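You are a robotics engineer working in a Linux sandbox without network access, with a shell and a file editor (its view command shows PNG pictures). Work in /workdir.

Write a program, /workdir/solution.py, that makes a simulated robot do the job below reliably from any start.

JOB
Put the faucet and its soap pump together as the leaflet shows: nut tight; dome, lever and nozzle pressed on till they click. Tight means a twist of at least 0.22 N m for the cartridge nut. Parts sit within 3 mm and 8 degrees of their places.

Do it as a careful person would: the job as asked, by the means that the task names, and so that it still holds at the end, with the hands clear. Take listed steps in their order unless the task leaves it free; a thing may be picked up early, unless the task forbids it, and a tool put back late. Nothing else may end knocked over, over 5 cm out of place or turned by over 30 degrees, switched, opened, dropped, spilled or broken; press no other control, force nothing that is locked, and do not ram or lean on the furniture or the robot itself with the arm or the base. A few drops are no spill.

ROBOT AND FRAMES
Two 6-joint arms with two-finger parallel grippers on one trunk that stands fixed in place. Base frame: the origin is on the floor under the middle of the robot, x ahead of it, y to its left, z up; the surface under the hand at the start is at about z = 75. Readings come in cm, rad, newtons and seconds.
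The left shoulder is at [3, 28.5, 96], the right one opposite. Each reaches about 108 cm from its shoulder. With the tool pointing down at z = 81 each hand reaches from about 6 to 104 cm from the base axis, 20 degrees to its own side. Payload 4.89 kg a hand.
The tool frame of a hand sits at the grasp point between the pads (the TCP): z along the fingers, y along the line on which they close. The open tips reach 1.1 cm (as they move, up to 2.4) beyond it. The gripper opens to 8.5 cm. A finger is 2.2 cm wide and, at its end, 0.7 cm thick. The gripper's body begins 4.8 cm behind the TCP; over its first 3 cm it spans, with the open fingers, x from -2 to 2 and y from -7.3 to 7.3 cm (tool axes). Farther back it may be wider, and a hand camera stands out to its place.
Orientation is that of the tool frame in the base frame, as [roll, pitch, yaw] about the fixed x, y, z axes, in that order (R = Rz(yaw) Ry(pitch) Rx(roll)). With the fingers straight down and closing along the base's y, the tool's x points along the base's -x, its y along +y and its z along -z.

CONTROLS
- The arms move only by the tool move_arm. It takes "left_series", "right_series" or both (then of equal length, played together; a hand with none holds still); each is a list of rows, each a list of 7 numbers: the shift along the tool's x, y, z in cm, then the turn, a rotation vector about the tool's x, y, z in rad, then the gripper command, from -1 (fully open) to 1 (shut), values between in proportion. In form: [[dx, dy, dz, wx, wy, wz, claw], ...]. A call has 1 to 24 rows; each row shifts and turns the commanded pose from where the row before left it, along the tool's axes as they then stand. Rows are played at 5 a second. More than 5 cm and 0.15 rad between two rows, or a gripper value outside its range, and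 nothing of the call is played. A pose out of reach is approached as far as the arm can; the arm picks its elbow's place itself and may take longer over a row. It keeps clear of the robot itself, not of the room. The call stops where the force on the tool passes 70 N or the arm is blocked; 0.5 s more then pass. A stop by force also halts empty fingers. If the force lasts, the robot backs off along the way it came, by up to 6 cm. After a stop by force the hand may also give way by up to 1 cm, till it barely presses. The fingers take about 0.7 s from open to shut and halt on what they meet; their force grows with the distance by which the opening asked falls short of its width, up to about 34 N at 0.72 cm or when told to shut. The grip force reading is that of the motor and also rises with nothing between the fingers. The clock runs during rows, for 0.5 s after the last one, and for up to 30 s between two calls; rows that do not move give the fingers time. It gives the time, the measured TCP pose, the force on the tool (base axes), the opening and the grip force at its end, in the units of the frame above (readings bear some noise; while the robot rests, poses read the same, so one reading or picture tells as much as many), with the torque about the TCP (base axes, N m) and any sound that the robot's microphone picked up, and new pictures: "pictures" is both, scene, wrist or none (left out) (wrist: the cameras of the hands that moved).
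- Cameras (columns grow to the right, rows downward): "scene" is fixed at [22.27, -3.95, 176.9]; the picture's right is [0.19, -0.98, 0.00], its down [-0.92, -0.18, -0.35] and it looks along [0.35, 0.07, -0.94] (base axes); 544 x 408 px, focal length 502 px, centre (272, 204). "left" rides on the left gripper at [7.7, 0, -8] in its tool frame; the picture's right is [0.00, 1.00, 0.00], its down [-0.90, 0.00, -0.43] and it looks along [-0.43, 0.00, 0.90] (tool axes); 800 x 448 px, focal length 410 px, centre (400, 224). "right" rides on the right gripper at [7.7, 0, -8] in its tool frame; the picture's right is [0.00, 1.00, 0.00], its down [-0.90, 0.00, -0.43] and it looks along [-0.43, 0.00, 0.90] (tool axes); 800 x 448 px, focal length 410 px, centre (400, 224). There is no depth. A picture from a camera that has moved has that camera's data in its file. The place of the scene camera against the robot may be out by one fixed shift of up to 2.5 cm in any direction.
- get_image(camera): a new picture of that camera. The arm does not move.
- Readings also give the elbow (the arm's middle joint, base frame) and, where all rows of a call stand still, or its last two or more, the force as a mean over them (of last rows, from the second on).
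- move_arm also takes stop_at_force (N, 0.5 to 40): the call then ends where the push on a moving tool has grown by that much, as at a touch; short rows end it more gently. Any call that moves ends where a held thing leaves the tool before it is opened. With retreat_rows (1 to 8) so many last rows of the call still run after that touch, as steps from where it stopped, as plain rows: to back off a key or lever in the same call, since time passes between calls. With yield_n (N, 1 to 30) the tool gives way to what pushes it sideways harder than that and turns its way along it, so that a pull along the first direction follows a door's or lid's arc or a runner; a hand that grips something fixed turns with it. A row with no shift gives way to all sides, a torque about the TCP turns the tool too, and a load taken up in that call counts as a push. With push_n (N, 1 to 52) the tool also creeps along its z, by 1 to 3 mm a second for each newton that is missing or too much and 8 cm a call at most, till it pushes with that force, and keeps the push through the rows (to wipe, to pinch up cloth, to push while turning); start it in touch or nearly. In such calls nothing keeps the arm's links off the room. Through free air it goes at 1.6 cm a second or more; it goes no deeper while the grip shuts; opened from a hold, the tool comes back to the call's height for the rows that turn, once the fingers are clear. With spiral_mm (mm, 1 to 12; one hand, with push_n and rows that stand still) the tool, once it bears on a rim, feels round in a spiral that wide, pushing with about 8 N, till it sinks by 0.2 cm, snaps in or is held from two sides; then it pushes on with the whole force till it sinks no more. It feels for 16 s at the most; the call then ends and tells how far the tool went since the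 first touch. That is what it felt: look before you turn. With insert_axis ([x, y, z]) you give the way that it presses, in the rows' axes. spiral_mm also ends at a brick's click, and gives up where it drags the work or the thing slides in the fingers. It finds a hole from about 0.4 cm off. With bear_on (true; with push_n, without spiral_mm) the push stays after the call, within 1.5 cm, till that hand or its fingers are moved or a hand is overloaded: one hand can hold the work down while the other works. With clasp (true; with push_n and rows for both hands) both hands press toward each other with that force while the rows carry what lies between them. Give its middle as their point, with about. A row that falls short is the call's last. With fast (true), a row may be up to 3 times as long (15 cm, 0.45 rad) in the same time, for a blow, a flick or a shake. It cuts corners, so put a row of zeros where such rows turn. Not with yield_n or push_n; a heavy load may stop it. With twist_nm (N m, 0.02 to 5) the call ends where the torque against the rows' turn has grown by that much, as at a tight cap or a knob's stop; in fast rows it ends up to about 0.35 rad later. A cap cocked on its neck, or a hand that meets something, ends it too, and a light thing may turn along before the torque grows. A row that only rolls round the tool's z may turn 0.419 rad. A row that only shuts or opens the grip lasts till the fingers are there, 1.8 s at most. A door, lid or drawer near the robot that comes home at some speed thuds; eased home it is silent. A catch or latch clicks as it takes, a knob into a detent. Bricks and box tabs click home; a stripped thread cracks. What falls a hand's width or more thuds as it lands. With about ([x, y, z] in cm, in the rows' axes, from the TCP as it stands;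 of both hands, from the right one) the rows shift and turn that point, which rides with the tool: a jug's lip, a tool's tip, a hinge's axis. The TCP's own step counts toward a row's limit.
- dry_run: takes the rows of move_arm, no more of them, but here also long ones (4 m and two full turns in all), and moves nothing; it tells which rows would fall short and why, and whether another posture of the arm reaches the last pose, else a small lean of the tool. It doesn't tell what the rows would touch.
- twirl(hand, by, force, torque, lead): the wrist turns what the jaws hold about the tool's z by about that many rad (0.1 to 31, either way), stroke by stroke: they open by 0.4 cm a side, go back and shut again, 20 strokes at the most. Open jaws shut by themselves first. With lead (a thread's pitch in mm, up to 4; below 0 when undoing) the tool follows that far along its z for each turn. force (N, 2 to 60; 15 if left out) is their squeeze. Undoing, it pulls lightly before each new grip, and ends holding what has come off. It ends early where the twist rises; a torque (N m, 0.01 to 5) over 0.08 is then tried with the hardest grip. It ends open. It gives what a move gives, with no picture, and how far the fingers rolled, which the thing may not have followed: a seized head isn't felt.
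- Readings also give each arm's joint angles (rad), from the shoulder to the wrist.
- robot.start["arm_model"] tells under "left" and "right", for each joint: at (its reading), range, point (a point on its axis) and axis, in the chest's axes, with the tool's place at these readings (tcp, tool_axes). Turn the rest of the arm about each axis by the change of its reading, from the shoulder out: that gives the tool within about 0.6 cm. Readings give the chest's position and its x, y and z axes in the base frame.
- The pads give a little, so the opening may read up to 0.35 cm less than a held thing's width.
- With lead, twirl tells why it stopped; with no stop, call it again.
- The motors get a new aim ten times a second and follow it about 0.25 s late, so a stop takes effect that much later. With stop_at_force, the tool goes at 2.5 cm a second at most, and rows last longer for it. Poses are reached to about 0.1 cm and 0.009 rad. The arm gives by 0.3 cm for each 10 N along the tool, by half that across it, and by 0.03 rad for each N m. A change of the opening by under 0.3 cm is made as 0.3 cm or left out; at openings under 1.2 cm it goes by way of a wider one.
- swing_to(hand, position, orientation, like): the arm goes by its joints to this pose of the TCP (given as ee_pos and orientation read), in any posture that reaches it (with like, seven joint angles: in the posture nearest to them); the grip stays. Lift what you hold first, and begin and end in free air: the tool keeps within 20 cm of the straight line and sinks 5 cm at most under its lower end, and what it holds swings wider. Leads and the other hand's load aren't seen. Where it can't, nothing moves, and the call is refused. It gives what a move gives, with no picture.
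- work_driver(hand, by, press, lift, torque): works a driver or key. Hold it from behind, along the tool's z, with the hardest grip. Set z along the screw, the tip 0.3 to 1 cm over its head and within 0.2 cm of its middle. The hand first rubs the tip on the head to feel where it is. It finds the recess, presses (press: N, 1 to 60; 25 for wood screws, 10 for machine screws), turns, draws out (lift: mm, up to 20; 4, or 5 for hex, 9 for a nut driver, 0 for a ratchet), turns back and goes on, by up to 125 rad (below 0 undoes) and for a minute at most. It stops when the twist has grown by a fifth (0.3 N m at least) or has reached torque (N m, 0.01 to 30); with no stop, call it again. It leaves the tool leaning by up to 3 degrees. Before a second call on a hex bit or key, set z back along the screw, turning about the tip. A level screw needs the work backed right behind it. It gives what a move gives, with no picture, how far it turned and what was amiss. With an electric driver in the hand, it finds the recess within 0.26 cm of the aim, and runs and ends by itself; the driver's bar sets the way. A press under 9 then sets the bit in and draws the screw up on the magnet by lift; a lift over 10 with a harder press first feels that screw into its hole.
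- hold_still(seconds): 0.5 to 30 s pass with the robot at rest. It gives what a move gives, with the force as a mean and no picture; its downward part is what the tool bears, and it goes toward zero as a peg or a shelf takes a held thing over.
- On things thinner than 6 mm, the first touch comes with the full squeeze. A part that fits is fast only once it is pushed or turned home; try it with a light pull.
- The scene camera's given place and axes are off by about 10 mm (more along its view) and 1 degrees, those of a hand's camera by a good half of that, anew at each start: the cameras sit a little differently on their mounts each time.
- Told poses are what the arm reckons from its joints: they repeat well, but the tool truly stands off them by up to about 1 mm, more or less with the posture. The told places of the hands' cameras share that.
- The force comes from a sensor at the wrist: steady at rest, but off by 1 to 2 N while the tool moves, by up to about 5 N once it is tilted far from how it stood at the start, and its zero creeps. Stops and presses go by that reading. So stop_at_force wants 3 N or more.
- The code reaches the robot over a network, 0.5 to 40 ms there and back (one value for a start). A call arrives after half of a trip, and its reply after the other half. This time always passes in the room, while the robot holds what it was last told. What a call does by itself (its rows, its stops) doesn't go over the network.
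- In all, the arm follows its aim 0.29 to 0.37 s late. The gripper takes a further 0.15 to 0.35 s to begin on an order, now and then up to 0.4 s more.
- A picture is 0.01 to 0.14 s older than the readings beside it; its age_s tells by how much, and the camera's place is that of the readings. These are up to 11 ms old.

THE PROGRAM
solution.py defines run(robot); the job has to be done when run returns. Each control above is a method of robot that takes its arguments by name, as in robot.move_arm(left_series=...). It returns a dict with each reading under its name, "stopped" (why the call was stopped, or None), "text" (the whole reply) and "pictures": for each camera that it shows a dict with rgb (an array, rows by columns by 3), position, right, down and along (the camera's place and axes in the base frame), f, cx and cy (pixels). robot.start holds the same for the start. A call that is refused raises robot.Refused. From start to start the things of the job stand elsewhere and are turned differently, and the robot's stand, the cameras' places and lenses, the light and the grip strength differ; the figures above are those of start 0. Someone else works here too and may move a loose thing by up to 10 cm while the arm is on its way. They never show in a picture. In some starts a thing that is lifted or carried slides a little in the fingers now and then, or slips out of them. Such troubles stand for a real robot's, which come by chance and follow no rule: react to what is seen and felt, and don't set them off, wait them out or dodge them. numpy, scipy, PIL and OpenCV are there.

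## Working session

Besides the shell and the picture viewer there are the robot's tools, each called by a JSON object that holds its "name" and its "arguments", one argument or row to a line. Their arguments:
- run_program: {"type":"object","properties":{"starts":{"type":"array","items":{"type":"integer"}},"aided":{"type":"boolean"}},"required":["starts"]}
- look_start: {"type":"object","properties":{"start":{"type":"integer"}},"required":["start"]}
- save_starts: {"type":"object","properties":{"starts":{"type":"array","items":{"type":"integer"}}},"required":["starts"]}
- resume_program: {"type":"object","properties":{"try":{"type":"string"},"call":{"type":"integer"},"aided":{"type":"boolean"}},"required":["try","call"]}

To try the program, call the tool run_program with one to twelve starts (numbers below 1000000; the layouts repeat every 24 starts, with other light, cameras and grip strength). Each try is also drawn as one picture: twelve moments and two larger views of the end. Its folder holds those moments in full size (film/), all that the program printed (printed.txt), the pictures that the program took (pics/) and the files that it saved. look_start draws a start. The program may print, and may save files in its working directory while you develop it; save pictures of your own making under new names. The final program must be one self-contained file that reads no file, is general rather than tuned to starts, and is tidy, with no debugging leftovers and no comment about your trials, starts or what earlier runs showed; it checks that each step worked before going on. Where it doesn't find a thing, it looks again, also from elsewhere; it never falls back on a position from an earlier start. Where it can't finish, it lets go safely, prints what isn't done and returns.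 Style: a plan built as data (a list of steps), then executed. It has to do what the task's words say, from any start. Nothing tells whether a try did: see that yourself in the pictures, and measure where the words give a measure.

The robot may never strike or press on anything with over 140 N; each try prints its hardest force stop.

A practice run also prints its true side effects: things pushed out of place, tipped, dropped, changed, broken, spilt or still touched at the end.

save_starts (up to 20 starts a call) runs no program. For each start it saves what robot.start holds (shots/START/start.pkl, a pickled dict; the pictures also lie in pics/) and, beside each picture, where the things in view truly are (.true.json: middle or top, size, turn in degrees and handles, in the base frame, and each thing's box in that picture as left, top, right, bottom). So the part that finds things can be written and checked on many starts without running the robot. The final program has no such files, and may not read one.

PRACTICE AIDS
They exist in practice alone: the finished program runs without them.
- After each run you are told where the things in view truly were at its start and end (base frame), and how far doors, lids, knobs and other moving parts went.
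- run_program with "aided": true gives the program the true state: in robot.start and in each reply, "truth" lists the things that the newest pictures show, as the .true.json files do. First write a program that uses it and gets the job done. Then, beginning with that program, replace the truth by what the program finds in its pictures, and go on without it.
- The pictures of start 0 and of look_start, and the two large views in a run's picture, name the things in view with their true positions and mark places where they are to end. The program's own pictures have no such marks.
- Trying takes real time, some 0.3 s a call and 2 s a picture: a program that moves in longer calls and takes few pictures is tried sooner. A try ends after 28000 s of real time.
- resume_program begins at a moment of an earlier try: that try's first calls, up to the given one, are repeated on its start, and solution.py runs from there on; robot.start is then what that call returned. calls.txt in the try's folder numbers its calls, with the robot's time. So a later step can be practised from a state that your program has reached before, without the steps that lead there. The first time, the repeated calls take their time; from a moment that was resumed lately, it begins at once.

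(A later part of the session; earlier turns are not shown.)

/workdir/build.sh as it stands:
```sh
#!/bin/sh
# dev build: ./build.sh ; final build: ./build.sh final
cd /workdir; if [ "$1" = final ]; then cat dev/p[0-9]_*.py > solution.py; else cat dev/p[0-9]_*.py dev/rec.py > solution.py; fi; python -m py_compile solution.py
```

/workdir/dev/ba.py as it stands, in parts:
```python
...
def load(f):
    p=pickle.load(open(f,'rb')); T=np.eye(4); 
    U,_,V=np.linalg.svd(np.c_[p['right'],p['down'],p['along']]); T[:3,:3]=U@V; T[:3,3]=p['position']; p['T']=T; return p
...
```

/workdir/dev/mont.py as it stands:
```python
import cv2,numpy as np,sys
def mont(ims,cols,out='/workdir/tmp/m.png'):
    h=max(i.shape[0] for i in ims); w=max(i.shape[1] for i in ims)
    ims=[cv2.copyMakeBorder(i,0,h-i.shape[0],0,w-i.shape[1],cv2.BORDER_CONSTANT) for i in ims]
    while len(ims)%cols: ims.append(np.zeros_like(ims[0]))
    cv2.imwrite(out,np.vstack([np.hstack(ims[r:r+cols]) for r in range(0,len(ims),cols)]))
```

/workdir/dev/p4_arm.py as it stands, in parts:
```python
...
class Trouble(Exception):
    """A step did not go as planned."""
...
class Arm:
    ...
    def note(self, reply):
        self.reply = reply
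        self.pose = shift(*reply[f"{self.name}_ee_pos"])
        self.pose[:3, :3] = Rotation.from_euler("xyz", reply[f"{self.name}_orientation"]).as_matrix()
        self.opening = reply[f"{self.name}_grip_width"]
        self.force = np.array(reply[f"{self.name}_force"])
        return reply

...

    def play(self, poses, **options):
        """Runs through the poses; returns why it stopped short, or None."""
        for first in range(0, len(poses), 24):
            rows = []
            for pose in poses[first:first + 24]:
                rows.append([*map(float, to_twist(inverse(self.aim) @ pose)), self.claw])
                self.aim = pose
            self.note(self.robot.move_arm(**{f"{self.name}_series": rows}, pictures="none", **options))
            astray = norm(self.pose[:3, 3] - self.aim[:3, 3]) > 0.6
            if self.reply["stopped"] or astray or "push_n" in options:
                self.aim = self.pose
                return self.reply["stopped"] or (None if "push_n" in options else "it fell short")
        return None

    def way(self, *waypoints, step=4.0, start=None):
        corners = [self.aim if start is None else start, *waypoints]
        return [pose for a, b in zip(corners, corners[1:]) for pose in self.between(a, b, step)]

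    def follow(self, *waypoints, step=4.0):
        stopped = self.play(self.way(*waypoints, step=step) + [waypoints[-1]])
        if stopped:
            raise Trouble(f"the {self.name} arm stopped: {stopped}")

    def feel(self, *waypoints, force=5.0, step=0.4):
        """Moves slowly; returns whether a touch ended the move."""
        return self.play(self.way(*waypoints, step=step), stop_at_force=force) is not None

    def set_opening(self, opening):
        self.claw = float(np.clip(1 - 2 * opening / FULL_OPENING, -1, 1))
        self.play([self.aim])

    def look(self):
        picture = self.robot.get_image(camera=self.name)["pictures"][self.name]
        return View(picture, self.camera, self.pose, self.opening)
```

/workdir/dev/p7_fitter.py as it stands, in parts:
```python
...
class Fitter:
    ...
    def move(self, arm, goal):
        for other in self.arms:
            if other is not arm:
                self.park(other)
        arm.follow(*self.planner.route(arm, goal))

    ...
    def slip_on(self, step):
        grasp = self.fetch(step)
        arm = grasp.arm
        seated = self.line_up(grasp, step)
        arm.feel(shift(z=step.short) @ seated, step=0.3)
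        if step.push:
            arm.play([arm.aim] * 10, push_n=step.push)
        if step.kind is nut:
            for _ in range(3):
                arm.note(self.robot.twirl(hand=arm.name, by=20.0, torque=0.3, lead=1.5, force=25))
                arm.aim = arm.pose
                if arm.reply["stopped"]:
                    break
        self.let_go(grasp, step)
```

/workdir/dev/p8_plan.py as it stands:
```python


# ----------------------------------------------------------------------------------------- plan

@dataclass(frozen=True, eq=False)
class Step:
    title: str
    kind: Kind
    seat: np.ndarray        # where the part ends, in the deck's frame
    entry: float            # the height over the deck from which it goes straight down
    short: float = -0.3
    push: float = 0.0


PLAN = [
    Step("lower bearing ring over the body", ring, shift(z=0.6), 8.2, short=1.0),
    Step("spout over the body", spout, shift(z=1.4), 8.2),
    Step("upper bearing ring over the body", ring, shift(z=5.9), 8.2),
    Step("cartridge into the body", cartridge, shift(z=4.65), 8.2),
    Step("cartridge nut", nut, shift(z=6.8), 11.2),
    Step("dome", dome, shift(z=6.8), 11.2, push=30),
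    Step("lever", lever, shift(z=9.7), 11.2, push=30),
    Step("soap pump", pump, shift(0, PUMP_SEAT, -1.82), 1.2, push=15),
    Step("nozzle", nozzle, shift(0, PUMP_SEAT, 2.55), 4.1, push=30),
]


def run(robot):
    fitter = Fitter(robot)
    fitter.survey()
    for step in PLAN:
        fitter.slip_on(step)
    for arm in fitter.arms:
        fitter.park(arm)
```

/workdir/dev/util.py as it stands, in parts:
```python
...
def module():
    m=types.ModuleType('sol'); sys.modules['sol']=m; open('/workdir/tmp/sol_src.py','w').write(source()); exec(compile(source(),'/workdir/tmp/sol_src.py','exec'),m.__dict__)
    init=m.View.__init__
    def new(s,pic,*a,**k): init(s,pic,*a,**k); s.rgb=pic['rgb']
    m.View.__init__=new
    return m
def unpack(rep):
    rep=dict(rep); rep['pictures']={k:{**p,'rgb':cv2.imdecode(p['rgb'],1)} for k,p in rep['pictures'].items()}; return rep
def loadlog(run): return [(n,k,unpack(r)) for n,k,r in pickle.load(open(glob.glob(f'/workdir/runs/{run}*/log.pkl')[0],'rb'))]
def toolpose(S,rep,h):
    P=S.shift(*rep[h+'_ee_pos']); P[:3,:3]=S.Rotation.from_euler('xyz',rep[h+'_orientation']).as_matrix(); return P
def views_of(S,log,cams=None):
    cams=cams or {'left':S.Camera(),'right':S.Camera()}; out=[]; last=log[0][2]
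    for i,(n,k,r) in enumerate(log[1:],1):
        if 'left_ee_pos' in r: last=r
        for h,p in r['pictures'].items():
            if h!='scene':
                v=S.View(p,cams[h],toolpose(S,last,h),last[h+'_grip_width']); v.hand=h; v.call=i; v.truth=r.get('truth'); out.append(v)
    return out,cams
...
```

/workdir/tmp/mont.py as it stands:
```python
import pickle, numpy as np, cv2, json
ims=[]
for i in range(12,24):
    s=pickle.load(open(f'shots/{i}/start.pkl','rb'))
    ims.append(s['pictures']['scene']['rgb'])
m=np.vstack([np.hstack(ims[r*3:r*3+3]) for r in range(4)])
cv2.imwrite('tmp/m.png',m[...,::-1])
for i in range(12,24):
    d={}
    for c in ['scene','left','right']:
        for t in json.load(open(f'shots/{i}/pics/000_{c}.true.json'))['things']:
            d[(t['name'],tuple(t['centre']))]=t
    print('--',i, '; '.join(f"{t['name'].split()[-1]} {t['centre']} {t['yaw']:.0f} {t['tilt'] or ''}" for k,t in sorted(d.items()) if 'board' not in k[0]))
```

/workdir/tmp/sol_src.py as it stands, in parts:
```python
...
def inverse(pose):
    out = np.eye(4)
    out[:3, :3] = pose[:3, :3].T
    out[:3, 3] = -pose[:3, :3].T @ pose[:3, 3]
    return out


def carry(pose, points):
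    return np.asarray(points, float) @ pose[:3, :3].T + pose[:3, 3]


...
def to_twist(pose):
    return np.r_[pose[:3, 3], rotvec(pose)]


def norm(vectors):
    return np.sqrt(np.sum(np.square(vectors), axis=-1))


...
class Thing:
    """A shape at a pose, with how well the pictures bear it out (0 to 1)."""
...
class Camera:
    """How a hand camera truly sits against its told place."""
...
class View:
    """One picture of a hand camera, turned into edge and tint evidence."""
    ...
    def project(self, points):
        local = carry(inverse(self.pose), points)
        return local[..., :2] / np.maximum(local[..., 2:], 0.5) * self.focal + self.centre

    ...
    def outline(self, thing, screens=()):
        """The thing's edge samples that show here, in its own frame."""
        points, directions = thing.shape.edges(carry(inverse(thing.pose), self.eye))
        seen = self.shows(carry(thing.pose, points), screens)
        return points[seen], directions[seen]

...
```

```bash
cd /workdir; cut -c1-520 runs/010_start15/dev.txt | head -80; cat > dev/show.py <<'E'
from util import *
S=module()
run=sys.argv[1]; d=glob.glob(f'/workdir/runs/{run}')[0]
log=pickle.load(open(d+'/log.pkl','rb')); fits=pickle.load(open(d+'/fits.pkl','rb'))
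calls=sorted({f['call'] for f in fits}); 
if len(sys.argv)>2: calls=[int(c) for c in sys.argv[2:]]
ims=[]
for c in calls:
    n,k,r=log[c]; r=unpack(r); h=k['camera']; last=[x[2] for x in log[:c] if 'left_ee_pos' in x[2]][-1]
    fs=[f for f in fits if f['call']==c]; cam=S.Camera()
    if fs: cam.correction=fs[0]['corr']
    v=S.View(r['pictures'][h],cam,toolpose(S,last,h),last[h+'_grip_width']); im=np.ascontiguousarray(v.rgb[...,::-1])
    best={}
    for f in fs:
        if f['shape'] not in best or f['score']>=best[f['shape']]['score']: best[f['shape']]=f
    for i,f in enumerate(best.values()):
        t=S.Thing(getattr(S,f['shape']),f['pose']); P,_=v.outline(t,[S.Thing(getattr(S,a),p) for a,p in f['screens'] if a])
        for q in v.project(S.carry(t.pose,P)): cv2.circle(im,(int(round(q[0])),int(round(q[1]))),1,[(255,0,255),(0,0,255),(255,255,0)][i%3],-1)
    im=im[::-1,::-1][:,160:640].copy(); cv2.putText(im,f'{c} '+' '.join(f"{f['shape']} {f['score']:.2f}" for f in best.values()),(5,440),0,.55,(0,255,255),2); ims.append(im)
mont(ims,4 if len(ims)>3 else len(ims))
E
```

```text
[44] CHOOSE bearing ring right cost 3.8 at [ 68.11 -31.    75.  ] open 1.4 tilt 0.0 spin 180.0 slide [0. 0.] cpu 5.0
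[46]   fit RING 0.85 moved [-0.07  0.07  0.02] [ 0.  -0.2  0.1] in deck [-1.57 34.34 -6.97]
[48] move_arm r 18 {'stop_at_force': 5.0} pos [68.07, -30.93, 77.2] F [0.3, 0.1, 0.7] w 6.53 0.1 
[49] move_arm r 1 {} pos [68.07, -30.93, 77.22] F [0.0, 0.3, 0.7] w 5.16 34.6 
[52]   fit RING 0.9 moved [ 0.02 -0.07  0.01] [-0.2 -0.4 -0. ] in deck [-0.06 -0.    8.97]
[52]   fit DECK 0.79 moved [-0.01 -0.01  0.  ] [0.1 0.  0.1] in deck [-0.01 -0.01  0.  ]
[54] move_arm r 24 {'stop_at_force': 5.0} pos [66.43, 3.47, 86.0] F [-0.1, -0.1, 0.1] w 5.16 34.7 
[55] move_arm r 1 {'stop_at_force': 5.0} pos [66.42, 3.49, 85.79] F [-0.1, 0.5, 0.4] w 5.16 34.8 stopped in row 1 (right hand): touch
[56] move_arm r 1 {} pos [66.42, 3.5, 85.79] F [-0.5, 0.2, 0.3] w 6.03 0.1 
[58]   fit RING 0.72 moved [-0.1   0.03  0.23] [-0.1 -0.1  0. ] in deck [0.1  0.02 0.83]
[58] CHOOSE spout left cost 3.4 at [73.87 20.12 76.21] open 1.4 tilt 0.0 spin -0.0 slide [0. 0.] cpu 1.3
[61]   fit SPOUT 0.71 moved [-0.09 -0.06  0.06] [-1.  -0.  -0.8] in deck [ -7.5  -16.77  -5.73]
[63] move_arm l 18 {'stop_at_force': 5.0} pos [73.88, 20.19, 79.73] F [-0.4, 0.3, 0.0] w 6.53 0.0 
[64] move_arm l 1 {} pos [73.88, 20.18, 79.74] F [-0.2, -0.2, 0.0] w 5.05 34.5 
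[67]   fit SPOUT 0.87 moved [-0.02  0.08  0.01] [ 0.4 -0.   0.5] in deck [0.11 0.1  9.  ]
[67]   fit DECK 0.72 moved [-0.04  0.05  0.01] [ 0.  -0.  -0.1] in deck [-0.04  0.05  0.01]
[69] move_arm l 24 {'stop_at_force': 5.0} pos [66.4, 3.47, 87.41] F [0.1, 0.2, -2.2] w 5.05 34.2 
[70] move_arm l 3 {'stop_at_force': 5.0} pos [66.44, 3.47, 87.14] F [-0.5, 0.2, -1.5] w 5.05 34.1 stopped in row 3 (left hand): touch
[71] move_arm l 1 {} pos [66.44, 3.47, 87.14] F [-0.4, 0.4, 0.4] w 6.0 0.0 
[73]   fit SPOUT 0.81 moved [-0.01 -0.08  0.19] [-0.7  0.4 -0.4] in deck [-0.01 -0.08  1.59]
[73] CHOOSE bearing ring right cost 3.2 at [ 76.94 -22.95  74.97] open 1.4 tilt 0.0 spin 165.0 slide [0. 0.] cpu 0.7
[76]   fit RING 0.79 moved [-0.06  0.05  0.03] [-0.  -0.1  0.1] in deck [-10.41  26.29  -7.  ]
[78] move_arm r 18 {'stop_at_force': 5.0} pos [76.91, -22.85, 77.25] F [0.0, 0.0, 0.7] w 6.53 0.0 
[79] move_arm r 1 {} pos [76.91, -22.86, 77.26] F [-0.3, 0.1, 0.8] w 5.08 34.8 
[82]   fit RING 0.92 moved [-0.06 -0.05  0.  ] [-0.  -0.2  0. ] in deck [0.19 0.04 8.93]
[82]   fit DECK 0.79 moved [ 0.03 -0.02  0.02] [ 0.1 -0.   0. ] in deck [ 0.03 -0.02  0.02]
[84] move_arm r 12 {'stop_at_force': 5.0} pos [66.42, 3.49, 91.81] F [-0.1, 0.1, 0.0] w 5.08 34.8 stopped in row 8 (right hand): touch
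[85] move_arm r 1 {} pos [66.28, 3.47, 91.82] F [0.5, 0.1, 0.3] w 6.0 0.1 
[87]   fit RING 0.76 moved [0.01 0.03 0.24] [ 0.  -0.1 -0. ] in deck [ 0.01 -0.03  6.14]
[87] CHOOSE cartridge right cost 3.0 at [ 67.08 -21.76  74.98] open 1.4 tilt 0.0 spin -0.0 slide [0. 0.] cpu 1.9
[89]   fit CARTRIDGE 0.73 moved [-0.11 -0.06 -0.02] [-0.3  0.3 -0.4] in deck [-0.63 25.03 -7.05]
[91] move_arm r 18 {'stop_at_force': 5.0} pos [67.01, -21.64, 81.32] F [-0.2, -0.2, 0.5] w 3.6 0.1 
[92] move_arm r 1 {} pos [67.01, -21.64, 81.32] F [0.2, 0.2, 0.7] w 2.2 34.8 
[95]   fit CARTRIDGE 0.53 moved [-0.1   0.08 -0.05] [0.  0.6 0.3] in deck [0.01 0.   8.96]
[95]   fit DECK 0.75 moved [ 0.01 -0.01  0.03] [ 0. -0.  0.] in deck [ 0.01 -0.01  0.03]
[97] move_arm r 16 {'stop_at_force': 5.0} pos [66.42, 3.5, 93.31] F [0.5, -0.4, 1.8] w 2.2 34.6 stopped in row 16 (right hand): touch
[98] move_arm r 1 {} pos [66.34, 3.57, 93.33] F [0.3, 0.2, 0.5] w 3.04 0.0 
[100]   fit CARTRIDGE 0.64 moved [ 0.06 -0.04  0.24] [-0.  -0.5 -0.1] in deck [ 0.06 -0.04  4.89]
[100] CHOOSE cartridge nut right cost 2.7 at [ 49.96 -24.19  74.97] open 1.4 tilt 0.0 spin 180.0 slide [0. 0.] cpu 1.3
[102]   fit NUT 0.6 moved [ 0.03  0.09 -0.02] [0.  0.1 0.2] in deck [16.48 27.5  -7.04]
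[104] move_arm r 18 {'stop_at_force': 5.0} pos [49.91, -24.08, 77.46] F [0.4, 0.3, 0.3] w 6.15 0.1 
[105] move_arm r 1 {} pos [49.9, -24.08, 77.46] F [0.1, 0.5, 0.5] w 4.81 34.2 
[108]   fit NUT 0.39 moved [ 0.13 -0.07 -0.05] [-0.3 -0.2 -0. ] in deck [-0.05 -0.02 11.97]
[108]   fit DECK 0.77 moved [-0.02  0.   -0.02] [ 0.  0. -0.] in deck [-0.02  0.   -0.02]
[110] move_arm r 19 {'stop_at_force': 5.0} pos [66.32, 3.39, 92.07] F [1.5, 0.4, 0.6] w 4.76 32.8 stopped in row 18 (right hand): touch
[111] twirl r 0 {'hand': 'right', 'by': 20.0, 'torque': 0.3, 'lead': 1.5, 'force': 25} pos [66.45, 3.39, 91.81] F [0.7, 0.0, -0.2] w 7.08 0.0 fingers rolled: 15.184 / strokes: 6
[112] twirl r 0 {'hand': 'right', 'by': 20.0, 'torque': 0.3, 'lead': 1.5, 'force': 25} pos [66.46, 3.48, 91.76] F [0.1, -0.2, -0.2] w 7.08 0.0 fingers rolled: 3.648 / strokes: 4 / stopped: the twist at the wrist rose to the torque asked for
[113] move_arm r 1 {} pos [66.46, 3.48, 91.76] F [0.1, -0.2, -0.1] w 5.68 0.0 
[115]   fit NUT 0.74 moved [ 0.04 -0.02  0.24] [-0.  -0.1  0. ] in deck [-0.04 -0.    7.04]
[115] CHOOSE dome right cost 3.8 at [ 74.1  -14.13  75.  ] open 1.4 tilt 0.0 spin -76.0 slide [ 0.35 -0.61] cpu 2.3
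[117]   fit DOME 0.62 moved [0.05 0.09 0.03] [0.  0.1 0.1] in deck [-7.68 17.44 -6.96]
[119] move_arm r 18 {'stop_at_force': 5.0} pos [74.06, -14.09, 77.49] F [0.0, 0.0, 0.4] w 7.08 0.0 
[120] move_arm r 1 {} pos [74.07, -14.09, 77.51] F [0.2, -0.2, 0.6] w 5.51 34.3 
[123]   fit DOME 0.81 moved [ 0.07  0.03 -0.11] [ 0.5  0.1 -0. ] in deck [-0.04  0.05 11.98]
[123]   fit DECK 0.76 moved [ 0. -0.  0.] [ 0. -0.  0.] in deck [ 0. -0.  0.]
[125] move_arm r 19 {'stop_at_force': 5.0} pos [66.46, 3.46, 91.69] F [0.5, 0.1, 0.9] w 5.51 34.4 stopped in row 19 (right hand): touch
[126] move_arm r 10 {'push_n': 30} pos [66.46, 3.5, 91.46] F [-2.3, -2.0, 28.9] w 5.51 34.9 heard: snap
[127] move_arm r 1 {} pos [66.46, 3.5, 91.46] F [0.0, 0.3, 0.3] w 6.53 0.1 
[128] TROUBLE the right arm stopped: it fell short
[128] Traceback (most recent call last):
  File "solution.py", line 1288, in run
    try: _run(rec)
         ~~~~^^^^^
  File "solution.py", line 1234, in run
    fitter.slip_on(step)
    ~~~~~~~~~~~~~~^^^^^^
  File "solution.py", line 1202, in slip_on
    self.let_go(grasp, step)
    ~~~~~~~~~~~^^^^^^^^^^^^^
  File "solution.py", line 1184, in let_go
    arm.follow(back, step=1.5)
    ~~~~~~~~~~^^^^^^^^^^^^^^^^
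  File "solution.py", line 727, in follow
    raise Trouble(f"the {self.name} arm stopped: {stopped}")
<run_path>.Trouble: the right arm stopped: it fell short
```

```bash
cd /workdir; python dev/show.py 010_start15; python - <<'E'
import sys; sys.path.insert(0,'dev')
from util import *
log=pickle.load(open('runs/010_start15/log.pkl','rb'))
for i in (111,112,125,126,127,128):
    n,k,r=log[i]; print(i,n,np.array(k.get('right_series',[[0]*7])).sum(0),r['time_s'],r['right_ee_pos'],r['right_orientation'],r['right_force'],r['right_torque'],r['right_joint angles'][-1],r['stopped'],[ (a,b) for a,b in r.items() if not a.startswith(('left','right','chest','truth','pictures','text','time'))])
E
```

```text
111 twirl [0 0 0 0 0 0 0] 320.4 [66.45, 3.39, 91.81] [-3.128, -0.002, 1.054] [0.7, 0.0, -0.2] [0.0, 0.1, 0.01] 2.55 None [('stopped', None), ('fingers rolled', 15.184), ('strokes', 6)]
112 twirl [0 0 0 0 0 0 0] 357.8 [66.46, 3.48, 91.76] [3.14, -0.017, -2.995] [0.1, -0.2, -0.2] [0.02, 0.01, 0.01] 0.318 the twist at the wrist rose to the torque asked for [('stopped', 'the twist at the wrist rose to the torque asked for'), ('fingers rolled', 3.648), ('strokes', 4)]
125 move_arm [-0.05 -0.    5.5   0.   -0.   -0.   19.  ] 388.7 [66.46, 3.46, 91.69] [3.141, -0.008, -2.887] [0.5, 0.1, 0.9] [0.01, 0.01, 0.02] 0.211 stopped in row 19 (right hand): the force on the tool changed by as much as was asked; the commanded pose now lies on the row's line, as far along as the tool got [('stopped', "stopped in row 19 (right hand): the force on the tool changed by as much as was asked; the commanded pose now lies on the row's line, as far along as the tool got"), ('stopped in row 19 (right hand)', "the force on the tool changed by as much as was asked; the commanded pose now lies on the row's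 line, as far along as the tool got")]
126 move_arm [ 0.  0.  0.  0.  0.  0. 10.] 391.4 [66.46, 3.5, 91.46] [3.141, 0.002, -2.89] [-2.3, -2.0, 28.9] [-0.12, -0.01, -0.08] 0.215 None [('stopped', None), ('heard', 'snap')]
127 move_arm [ 0.    0.    0.    0.    0.    0.   -0.54] 393.5 [66.46, 3.5, 91.46] [3.141, 0.004, -2.89] [0.0, 0.3, 0.3] [-0.03, -0.02, 0.0] 0.216 None [('stopped', None)]
128 move_arm [-0.   -0.   -8.4   0.    0.    0.   -3.75] 395.6 [66.45, 3.49, 98.36] [-3.142, -0.009, -2.89] [0.3, -0.2, -1.0] [0.04, 0.01, 0.0] 0.215 None [('stopped', None)]
```

View /workdir/tmp/m.png

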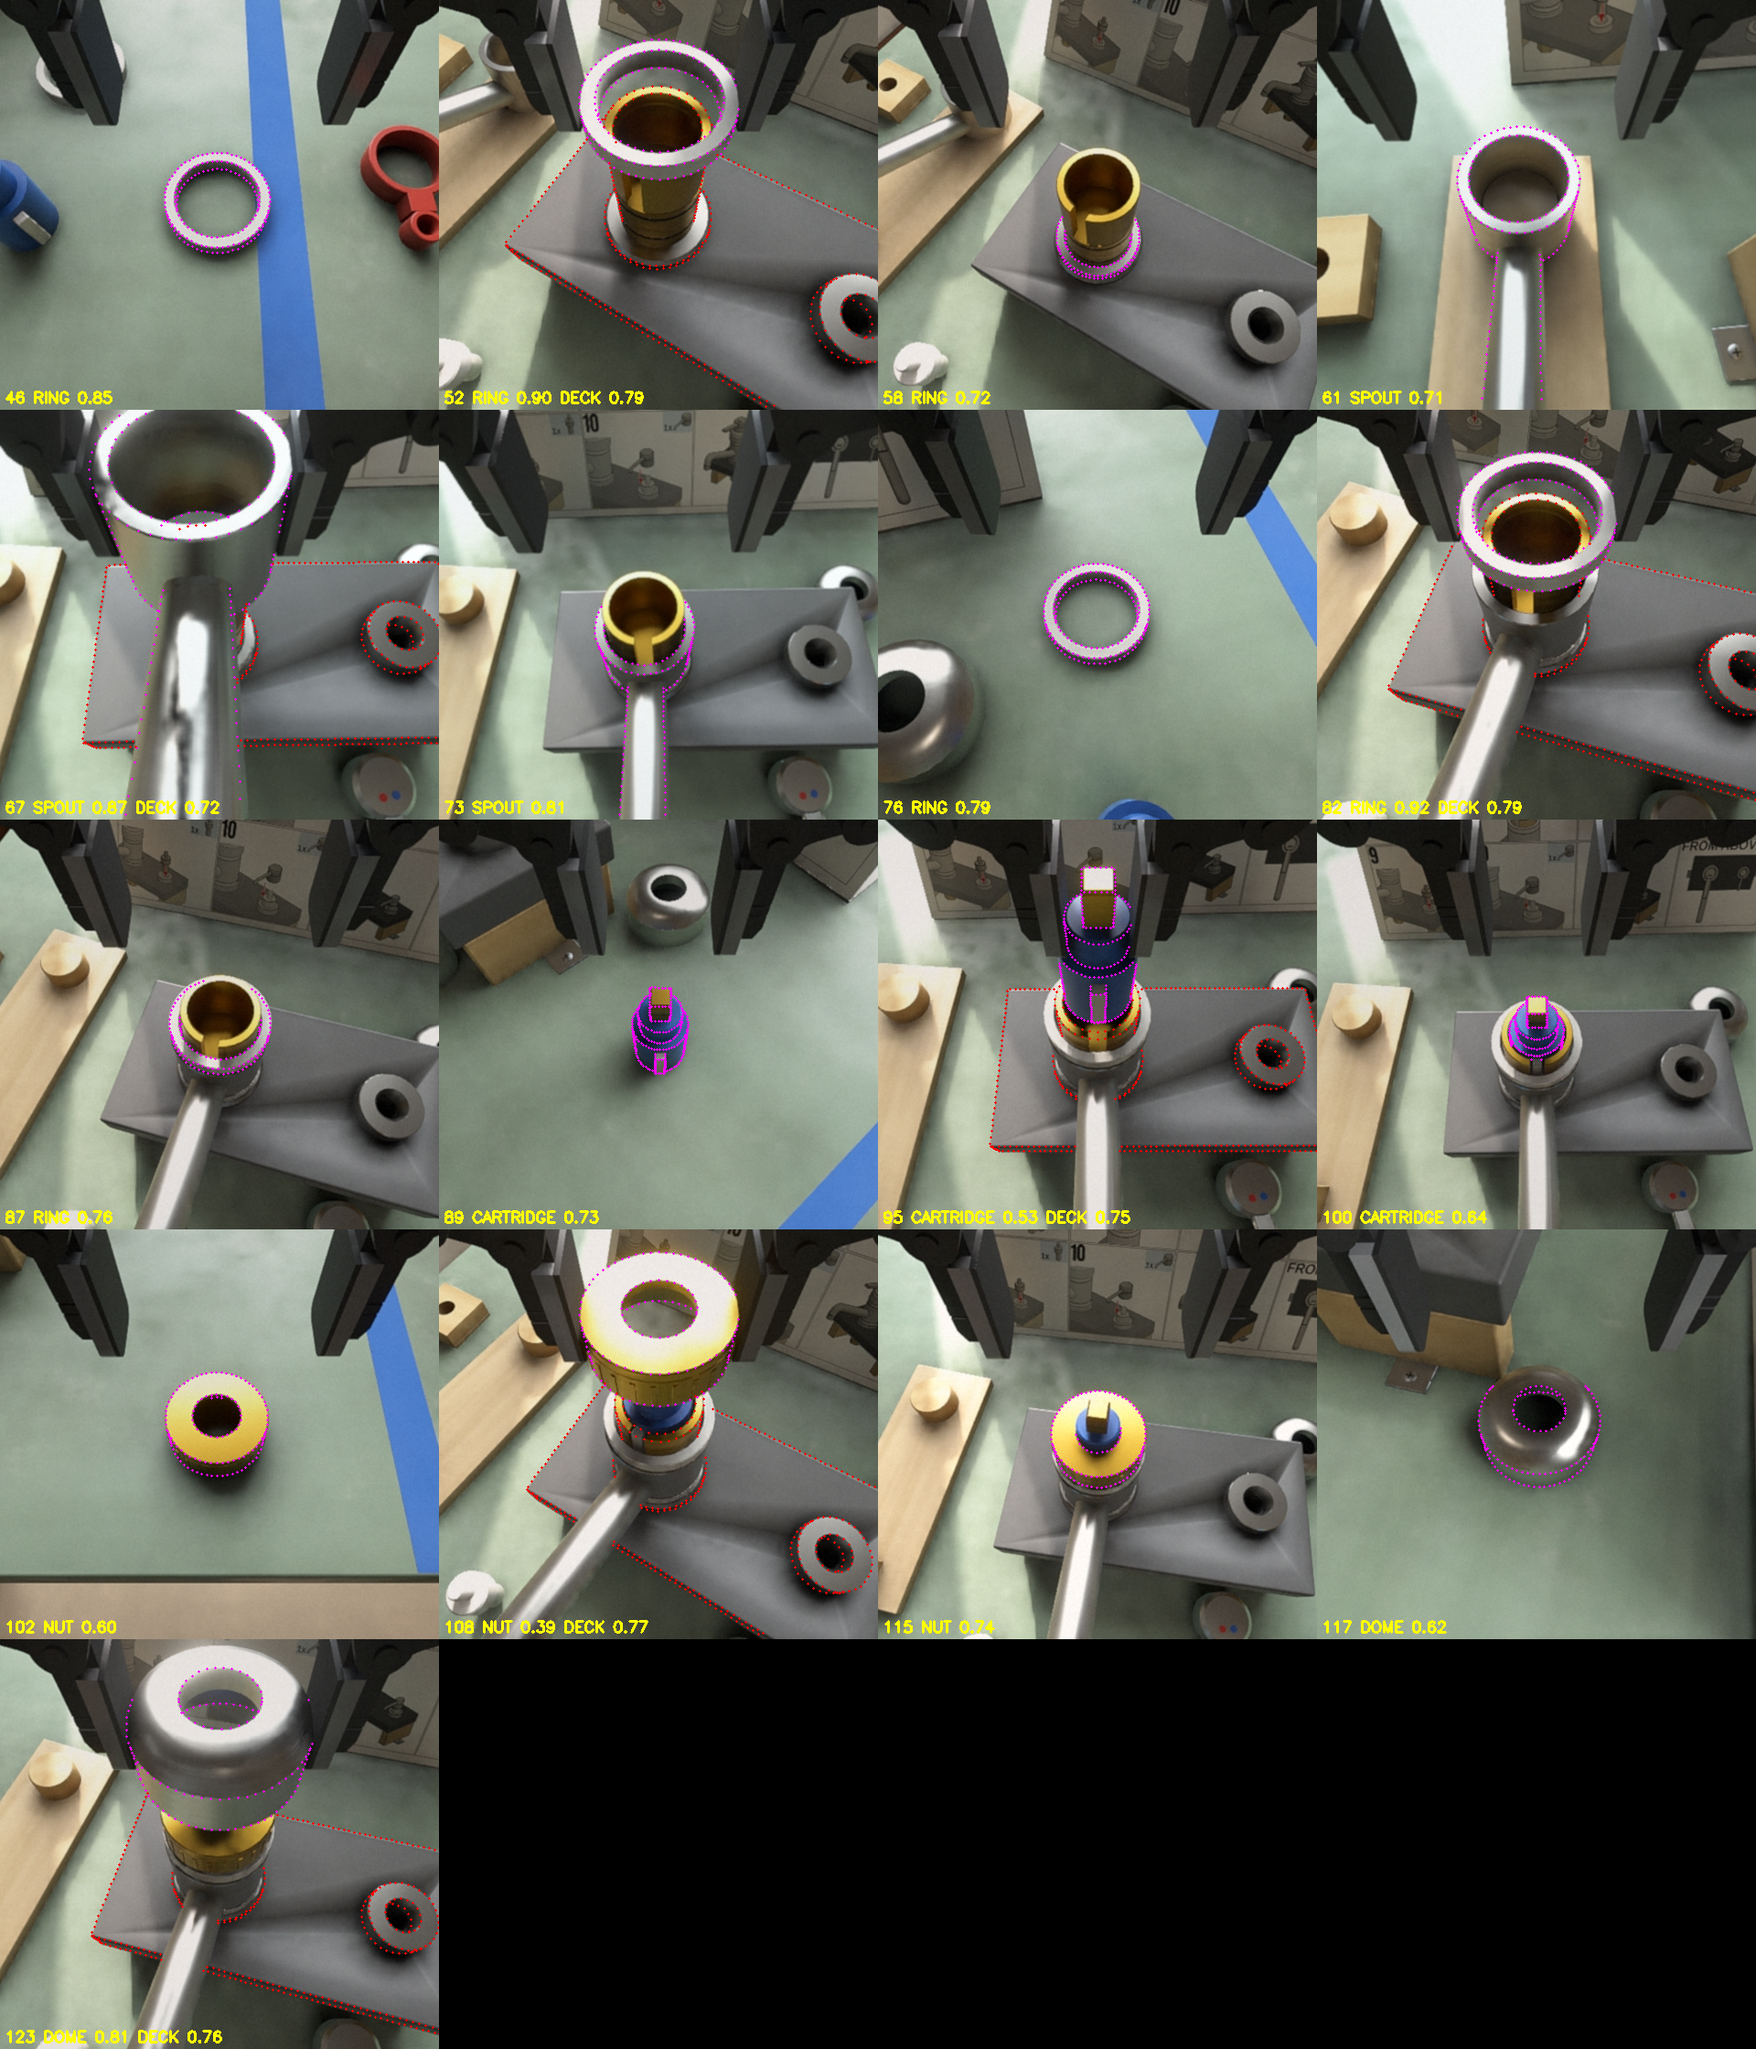

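```bash
cd /workdir; python - <<'E'
s=open('dev/p4_arm.py').read()
a=s.index('    def play('); b=s.index('    def way(')
s=s[:a]+'''    def play(self, poses, **options):
        """Runs through the poses; returns whether it got to the last one."""
        for first in range(0, len(poses), 24):
            rows = []
            for pose in poses[first:first + 24]:
                rows.append([*map(float, to_twist(inverse(self.aim) @ pose)), self.claw])
                self.aim = pose
            self.note(self.robot.move_arm(**{f"{self.name}_series": rows}, pictures="none", **options))
            error = to_twist(inverse(self.aim) @ self.pose)
            if self.reply["stopped"] or norm(error[:3]) > 0.35 or norm(error[3:]) > 0.04:
                self.aim = self.pose
                return False
        return True

'''+s[b:]
a=s.index('    def follow('); b=s.index('    def set_opening(')
s=s[:a]+'''    def follow(self, *waypoints, step=4.0):
        poses = self.way(*waypoints, step=step)
        for _ in range(3):
            if self.play(poses + poses[-1:]):
                return
            if self.reply["stopped"]:
                break
            poses = poses[np.argmin([norm(to_twist(inverse(self.pose) @ pose) * [1, 1, 1, 20, 20, 20]) for pose in poses]):]
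            poses = self.way(poses[0], step=step) + poses[1:]
        raise Trouble(f"the {self.name} arm did not get through: {self.reply['stopped'] or 'it fell short'}")

    def feel(self, *waypoints, force=5.0, step=0.4):
        """Moves slowly; returns whether a touch ended the move."""
        self.play(self.way(*waypoints, step=step), stop_at_force=force)
        return bool(self.reply["stopped"])

'''+s[b:]
open('dev/p4_arm.py','w').write(s)
s=open('dev/p8_plan.py').read()
for a,b in (('z=0.6), 8.2, short=1.0','z=0.8), 8.2, short=0.95'),('z=1.4','z=1.62'),('z=5.9','z=6.15'),('z=4.65','z=4.9'),('z=6.8','z=7.05'),('z=9.7','z=9.9')): s=s.replace(a,b)
open('dev/p8_plan.py','w').write(s)
s=open('dev/p7_fitter.py').read()
s=s.replace("lead=1.5","lead=2.0")
open('dev/p7_fitter.py','w').write(s)
E
./build.sh
```

```text
(no output)
```

{"name": "run_program", "arguments": {
  "starts": [15,22],
  "aided": true
}}

```text
start 15: the program ran to its end; ended at 509 s after 179 calls; force stops 0; side effects: none; picture: runs/011_start15/film.png
truly, at the start (base frame, cm): bearing ring middle [68.1, -30.9, 75.4], turned -69.0 degrees; bearing ring middle [77.0, -22.8, 75.4], turned 50.0 degrees; swivel spout middle [66.6, 20.9, 80.4], turned -95.0 degrees; faucet cartridge middle [67.0, -21.8, 78.2], turned -40.0 degrees; soap pump middle [54.2, 10.2, 77.9], turned -143.0 degrees; cartridge nut middle [50.0, -24.0, 75.9], turned -64.0 degrees; dome cover middle [74.2, -14.0, 76.3], turned -17.0 degrees; faucet lever middle [55.8, -7.6, 76.9], turned -82.0 degrees; pump nozzle middle [59.9, 30.0, 76.2], turned 69.0 degrees; kick board clip middle [55.8, -40.5, 75.7], turned -90.0 degrees; kick board clip middle [68.8, -40.5, 75.7], turned -90.0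 degrees; oak kick board middle [63.0, -49.9, 80.4], turned -180.0 degrees; spout rest middle [66.9, 20.8, 77.5], turned -95.0 degrees
truly, at the end (base frame, cm): bearing ring middle [66.5, 3.5, 88.7], turned -39.0 degrees; bearing ring middle [66.5, 3.5, 83.2], turned 108.0 degrees; swivel spout middle [59.1, 3.6, 87.6], turned -91.0 degrees; soap pump middle [66.5, -7.5, 83.1], turned -83.0 degrees; dome cover middle [66.5, 3.5, 90.4], turned -107.0 degrees; faucet lever middle [63.4, 3.5, 94.0], turned -90.0 degrees; pump nozzle middle [64.2, -7.5, 85.8], turned -91.0 degrees; oak kick board middle [63.0, -49.9, 80.4], turned -180.0 degrees; kick board clip middle [55.8, -40.5, 75.7], turned -90.0 degrees; board rest middle [63.0, -49.2, 76.3], turned 180.0 degrees; kick board clip middle [68.8, -40.5, 75.7], turned -90.0 degrees; pump block middle [72.0, 30.5, 76.0], turned -90.0 degrees; cabinet floor panel middle [63.0, -70.5, 76.9], turned -90.0 degrees

start 22: the program ran to its end; ended at 143 s after 62 calls; force stops 0; side effects: none; picture: runs/011_start22/film.png
truly, at the start (base frame, cm): bearing ring middle [46.7, -17.1, 75.4], turned -138.0 degrees; bearing ring middle [41.1, -25.6, 75.4], turned -100.0 degrees; swivel spout middle [63.5, 5.0, 76.9], turned 36.0 degrees; faucet cartridge middle [70.0, -16.0, 78.2], turned 102.0 degrees; soap pump middle [70.3, -7.9, 77.9], turned -53.0 degrees; cartridge nut middle [51.6, -31.2, 75.9], turned -17.0 degrees; dome cover middle [64.1, -25.6, 76.3], turned -155.0 degrees; faucet lever middle [38.4, -46.3, 76.9], turned -6.0 degrees; pump nozzle middle [41.5, 7.2, 76.2], turned -1.0 degrees; pump block middle [62.0, 20.5, 76.0], turned -90.0 degrees; spout rest middle [56.0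, 10.6, 77.5], turned -90.0 degrees; kick board clip middle [58.8, -50.5, 75.7], turned -90.0 degrees; oak kick board middle [53.0, -59.9, 80.4], turned -180.0 degrees; kick board clip middle [45.8, -50.5, 75.7], turned -90.0 degrees; board rest middle [53.0, -59.2, 76.3], turned 180.0 degrees
truly, at the end (base frame, cm): bearing ring middle [46.7, -17.1, 75.4], turned -138.0 degrees; bearing ring middle [56.5, -6.6, 83.2], turned -70.0 degrees; swivel spout middle [63.5, 5.0, 76.9], turned 36.0 degrees; faucet cartridge middle [70.0, -16.0, 78.2], turned 102.0 degrees; soap pump middle [70.3, -7.9, 77.9], turned -53.0 degrees; cartridge nut middle [51.6, -31.2, 75.9], turned -17.0 degrees; dome cover middle [64.1, -25.6, 76.3], turned -155.0 degrees; faucet lever middle [38.4, -46.3, 76.9], turned -6.0 degrees; pump nozzle middle [41.5, 7.2, 76.2], turned -1.0 degrees; spout rest middle [56.0, 10.6, 77.5], turned -90.0 degrees; pump block middle [62.0, 20.5, 76.0], turned -90.0 degrees; faucet leaflet middle [85.3, -11.6, 88.3], turned -89.0 degrees
    try: _run(rec)
         ~~~~^^^^^
  File "solution.py", line 1241, in run
    fitter.slip_on(step)
    ~~~~~~~~~~~~~~^^^^^^
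  File "solution.py", line 1197, in slip_on
    grasp = self.fetch(step)
  File "solution.py", line 1155, in fetch
    raise Trouble(f"the fingers met something on their way to the {step.kind.name}")
<run_path>.Trouble: the fingers met something on their way to the spout
```

```bash
cd /workdir; cut -c1-250 runs/011_start15/dev.txt | sed -n '/CHOOSE cartridge nut/,$p'; cut -c1-250 runs/011_start22/dev.txt | sed -n '/CHOOSE spout/,/Trace/p'; python dev/show.py 011_start15 $(grep -E 'fit (LEVER|PUMP|NOZZLE|DOME)' runs/011_start15/dev.txt | sed 's/^\[\([0-9]*\)\].*/\1/' | uniq | tail -10); cp tmp/m.png tmp/m1.png;  python dev/show.py 011_start22
```

```text
[99] CHOOSE cartridge nut right cost 2.7 at [ 49.98 -24.2   74.96] open 1.4 tilt 0.0 spin 180.0 slide [0. 0.] cpu 1.8
[101]   fit NUT 0.6 moved [-0.01  0.08 -0.01] [0.1 0.1 0.3] in deck [16.44 27.55 -7.05]
[103] move_arm r 18 {'stop_at_force': 5.0} pos [49.85, -24.18, 77.55] F [0.0, 0.0, 0.0] w 6.15 0.1 
[104] move_arm r 1 {} pos [49.84, -24.17, 77.56] F [-0.3, 0.2, 0.1] w 4.81 34.3 
[107]   fit NUT 0.39 moved [ 0.13 -0.1  -0.12] [-0.3 -0.4 -0. ] in deck [-0.02 -0.05 11.94]
[107]   fit DECK 0.76 moved [-0.01  0.01 -0.01] [0. 0. 0.] in deck [-0.01  0.01 -0.01]
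[109] move_arm r 18 {'stop_at_force': 5.0} pos [66.18, 3.43, 92.67] F [0.6, 0.2, -0.6] w 4.81 34.0 stopped in row 16 (right hand): touch
[110] twirl r 0 {'hand': 'right', 'by': 20.0, 'torque': 0.3, 'lead': 2.0, 'force': 25} pos [66.51, 3.51, 92.45] F [0.5, -0.4, -0.1] w 7.19 0.0 fingers rolled: 18.326 / strokes: 7
[111] twirl r 0 {'hand': 'right', 'by': 20.0, 'torque': 0.3, 'lead': 2.0, 'force': 25} pos [66.54, 3.5, 92.4] F [0.6, -0.1, -0.3] w 7.05 0.0 fingers rolled: 3.473 / strokes: 4 / stopped: the twist at the wrist rose to the torque asked for
[112] move_arm r 1 {} pos [66.55, 3.5, 92.4] F [0.4, 0.1, 0.0] w 5.63 0.1 
[114]   fit NUT 0.85 moved [ 0.03 -0.01  0.03] [-0.3  0.1 -0. ] in deck [-0.03 -0.01  7.08]
[114] CHOOSE dome right cost 3.8 at [ 74.07 -14.13  74.99] open 1.4 tilt 0.0 spin -60.0 slide [ 0.35 -0.61] cpu 2.4
[116]   fit DOME 0.59 moved [0.11 0.07 0.04] [-0.1  0.1  0.2] in deck [-7.76 17.44 -6.98]
[118] move_arm r 18 {'stop_at_force': 5.0} pos [74.16, -14.12, 77.42] F [0.5, 0.0, 0.6] w 7.05 0.1 
[119] move_arm r 1 {} pos [74.16, -14.12, 77.43] F [0.3, -0.1, 0.5] w 5.68 34.1 
[122]   fit DOME 0.84 moved [ 0.03  0.07 -0.03] [0.6 0.4 0. ] in deck [-0.04  0.09 12.04]
[122]   fit DECK 0.78 moved [-0.01  0.03 -0.01] [0. 0. 0.] in deck [-0.01  0.03 -0.01]
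[124] move_arm r 18 {'stop_at_force': 5.0} pos [66.41, 3.37, 92.7] F [0.2, 0.6, -0.3] w 5.68 34.6 stopped in row 15 (right hand): touch
[125] move_arm r 10 {'push_n': 30} pos [66.41, 3.45, 90.68] F [-0.6, 3.0, 22.3] w 5.68 33.8 heard: snap
[126] move_arm r 1 {} pos [66.4, 3.45, 90.66] F [0.3, 0.1, 0.3] w 6.55 0.0 
[129]   fit DOME 0.74 moved [ 0.    0.03 -0.01] [0.1 0.2 0.1] in deck [-0.03  0.    7.04]
[129] CHOOSE lever right cost 5.0 at [58.87 -7.21 75.02] open 1.4 tilt 15.0 spin -0.0 slide [-0.7  0. ] cpu 1.5
[131]   fit LEVER 0.71 moved [ 0.1  -0.02 -0.01] [ 0.  -0.1  0.6] in deck [ 7.67 10.62 -6.99]
[133] move_arm r 18 {'stop_at_force': 5.0} pos [58.27, -7.33, 77.79] F [0.0, 0.5, 0.7] w 5.16 0.1 
[134] move_arm r 1 {} pos [58.28, -7.31, 77.81] F [0.3, 0.7, 0.6] w 3.77 35.1 
[137]   fit LEVER 0.77 moved [-0.17  0.09 -0.04] [-0.2  0.9 -0.9] in deck [-0.13  0.08 11.94]
[137]   fit DECK 0.77 moved [ 0.08 -0.   -0.  ] [ 0. -0.  0.] in deck [ 0.08 -0.   -0.  ]
[139] move_arm r 8 {'stop_at_force': 5.0} pos [65.94, 3.52, 94.94] F [0.3, 0.6, 1.4] w 3.77 34.1 stopped in row 8 (right hand): touch
[140] move_arm r 10 {'push_n': 30} pos [66.08, 3.5, 94.46] F [-9.2, -3.6, 24.6] w 3.77 34.4 heard: snap
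[141] move_arm r 1 {} pos [66.09, 3.49, 94.44] F [0.6, 0.5, 0.6] w 4.64 0.1 
[144]   fit LEVER 0.76 moved [-0.02 -0.03  0.13] [-0.1  0.2  0.6] in deck [-0.02 -0.03 10.03]
[144] CHOOSE soap pump left cost 3.8 at [54.27 10.11 75.04] open 1.4 tilt 0.0 spin 90.0 slide [0. 0.] cpu 3.6
[148]   fit PUMP 0.55 moved [-0.07  0.04 -0.01] [ 0.   0.2 -0. ] in deck [12.28 -6.74 -6.97]
[150] move_arm l 18 {'stop_at_force': 5.0} pos [54.3, 10.07, 80.74] F [-0.2, -0.3, -0.4] w 4.0 0.1 
[151] move_arm l 1 {} pos [54.3, 10.07, 80.74] F [-0.2, -0.4, -0.3] w 2.52 34.4 
[154]   fit PUMP 0.71 moved [-0.12  0.1  -0.11] [0.4 0.7 0.1] in deck [ 0.1  11.18  2.03]
[154]   fit DECK 0.79 moved [-0.01  0.03  0.02] [ 0.  -0.   0.1] in deck [-0.01  0.03  0.02]
[156] move_arm l 14 {'stop_at_force': 5.0} pos [66.59, -7.66, 85.92] F [-2.5, 1.9, 2.0] w 2.52 34.1 
[157] move_arm l 10 {'push_n': 15} pos [66.6, -7.66, 85.92] F [-6.0, 4.2, 15.0] w 2.52 35.3 
[158] move_arm l 1 {} pos [66.59, -7.65, 85.91] F [-0.3, 0.0, -0.4] w 3.51 0.1 
[161]   fit PUMP 0.69 moved [-0.01 -0.07  0.04] [0.2 0.3 0.1] in deck [-0.05 11.04 -1.78]
[161] CHOOSE nozzle left cost 3.0 at [57.77 30.77 74.99] open 1.4 tilt 0.0 spin -15.0 slide [0. 0.] cpu 0.4
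[164]   fit NOZZLE 0.66 moved [ 0.02  0.02 -0.01] [-0.1 -0.1 -0.2] in deck [  8.72 -27.37  -7.02]
[166] move_arm l 18 {'stop_at_force': 5.0} pos [57.78, 30.81, 77.78] F [-0.3, 0.2, -0.3] w 3.92 0.1 
[167] move_arm l 1 {} pos [57.78, 30.81, 77.77] F [-0.3, -0.2, 0.1] w 2.49 35.3 
[171]   fit NOZZLE 0.81 moved [-0.02  0.09  0.08] [ 0.3  0.9 -0.4] in deck [ 0.02 11.05  5.02]
[171]   fit DECK 0.76 moved [-0.03  0.01  0.  ] [ 0.  -0.   0.1] in deck [-0.03  0.01  0.  ]
[173] move_arm l 9 {'stop_at_force': 5.0} pos [66.5, -7.53, 88.28] F [0.0, -0.4, -1.1] w 2.49 35.4 stopped in row 8 (left hand): touch
[174] move_arm l 10 {'push_n': 30} pos [66.54, -7.55, 86.89] F [-3.9, 3.3, 28.0] w 2.49 34.6 heard: snap
[175] move_arm l 1 {} pos [66.58, -7.57, 86.9] F [0.0, 0.0, -0.4] w 3.36 0.1 
[178]   fit NOZZLE 0.72 moved [-0.06  0.03  0.13] [ 0.3  0.1 -1. ] in deck [-0.06 11.03  2.68]
[58] CHOOSE spout right cost 19.1 at [55.01  5.67 77.62] open 1.4 tilt 72.0 spin 168.0 slide [0. 0.] cpu 1.3
[60]   fit SPOUT 0.61 moved [0.07 0.03 0.09] [-0.7 -0.5 -0.4] in deck [  1.36 -12.1   -4.35]
[62] move_arm r 18 {'stop_at_force': 5.0} pos [62.43, 4.73, 78.62] F [2.3, 1.2, 0.9] w 3.36 0.0 stopped in row 18 (right hand): touch
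[62] TROUBLE the fingers met something on their way to the spout
[62] Traceback (most recent call last):
```

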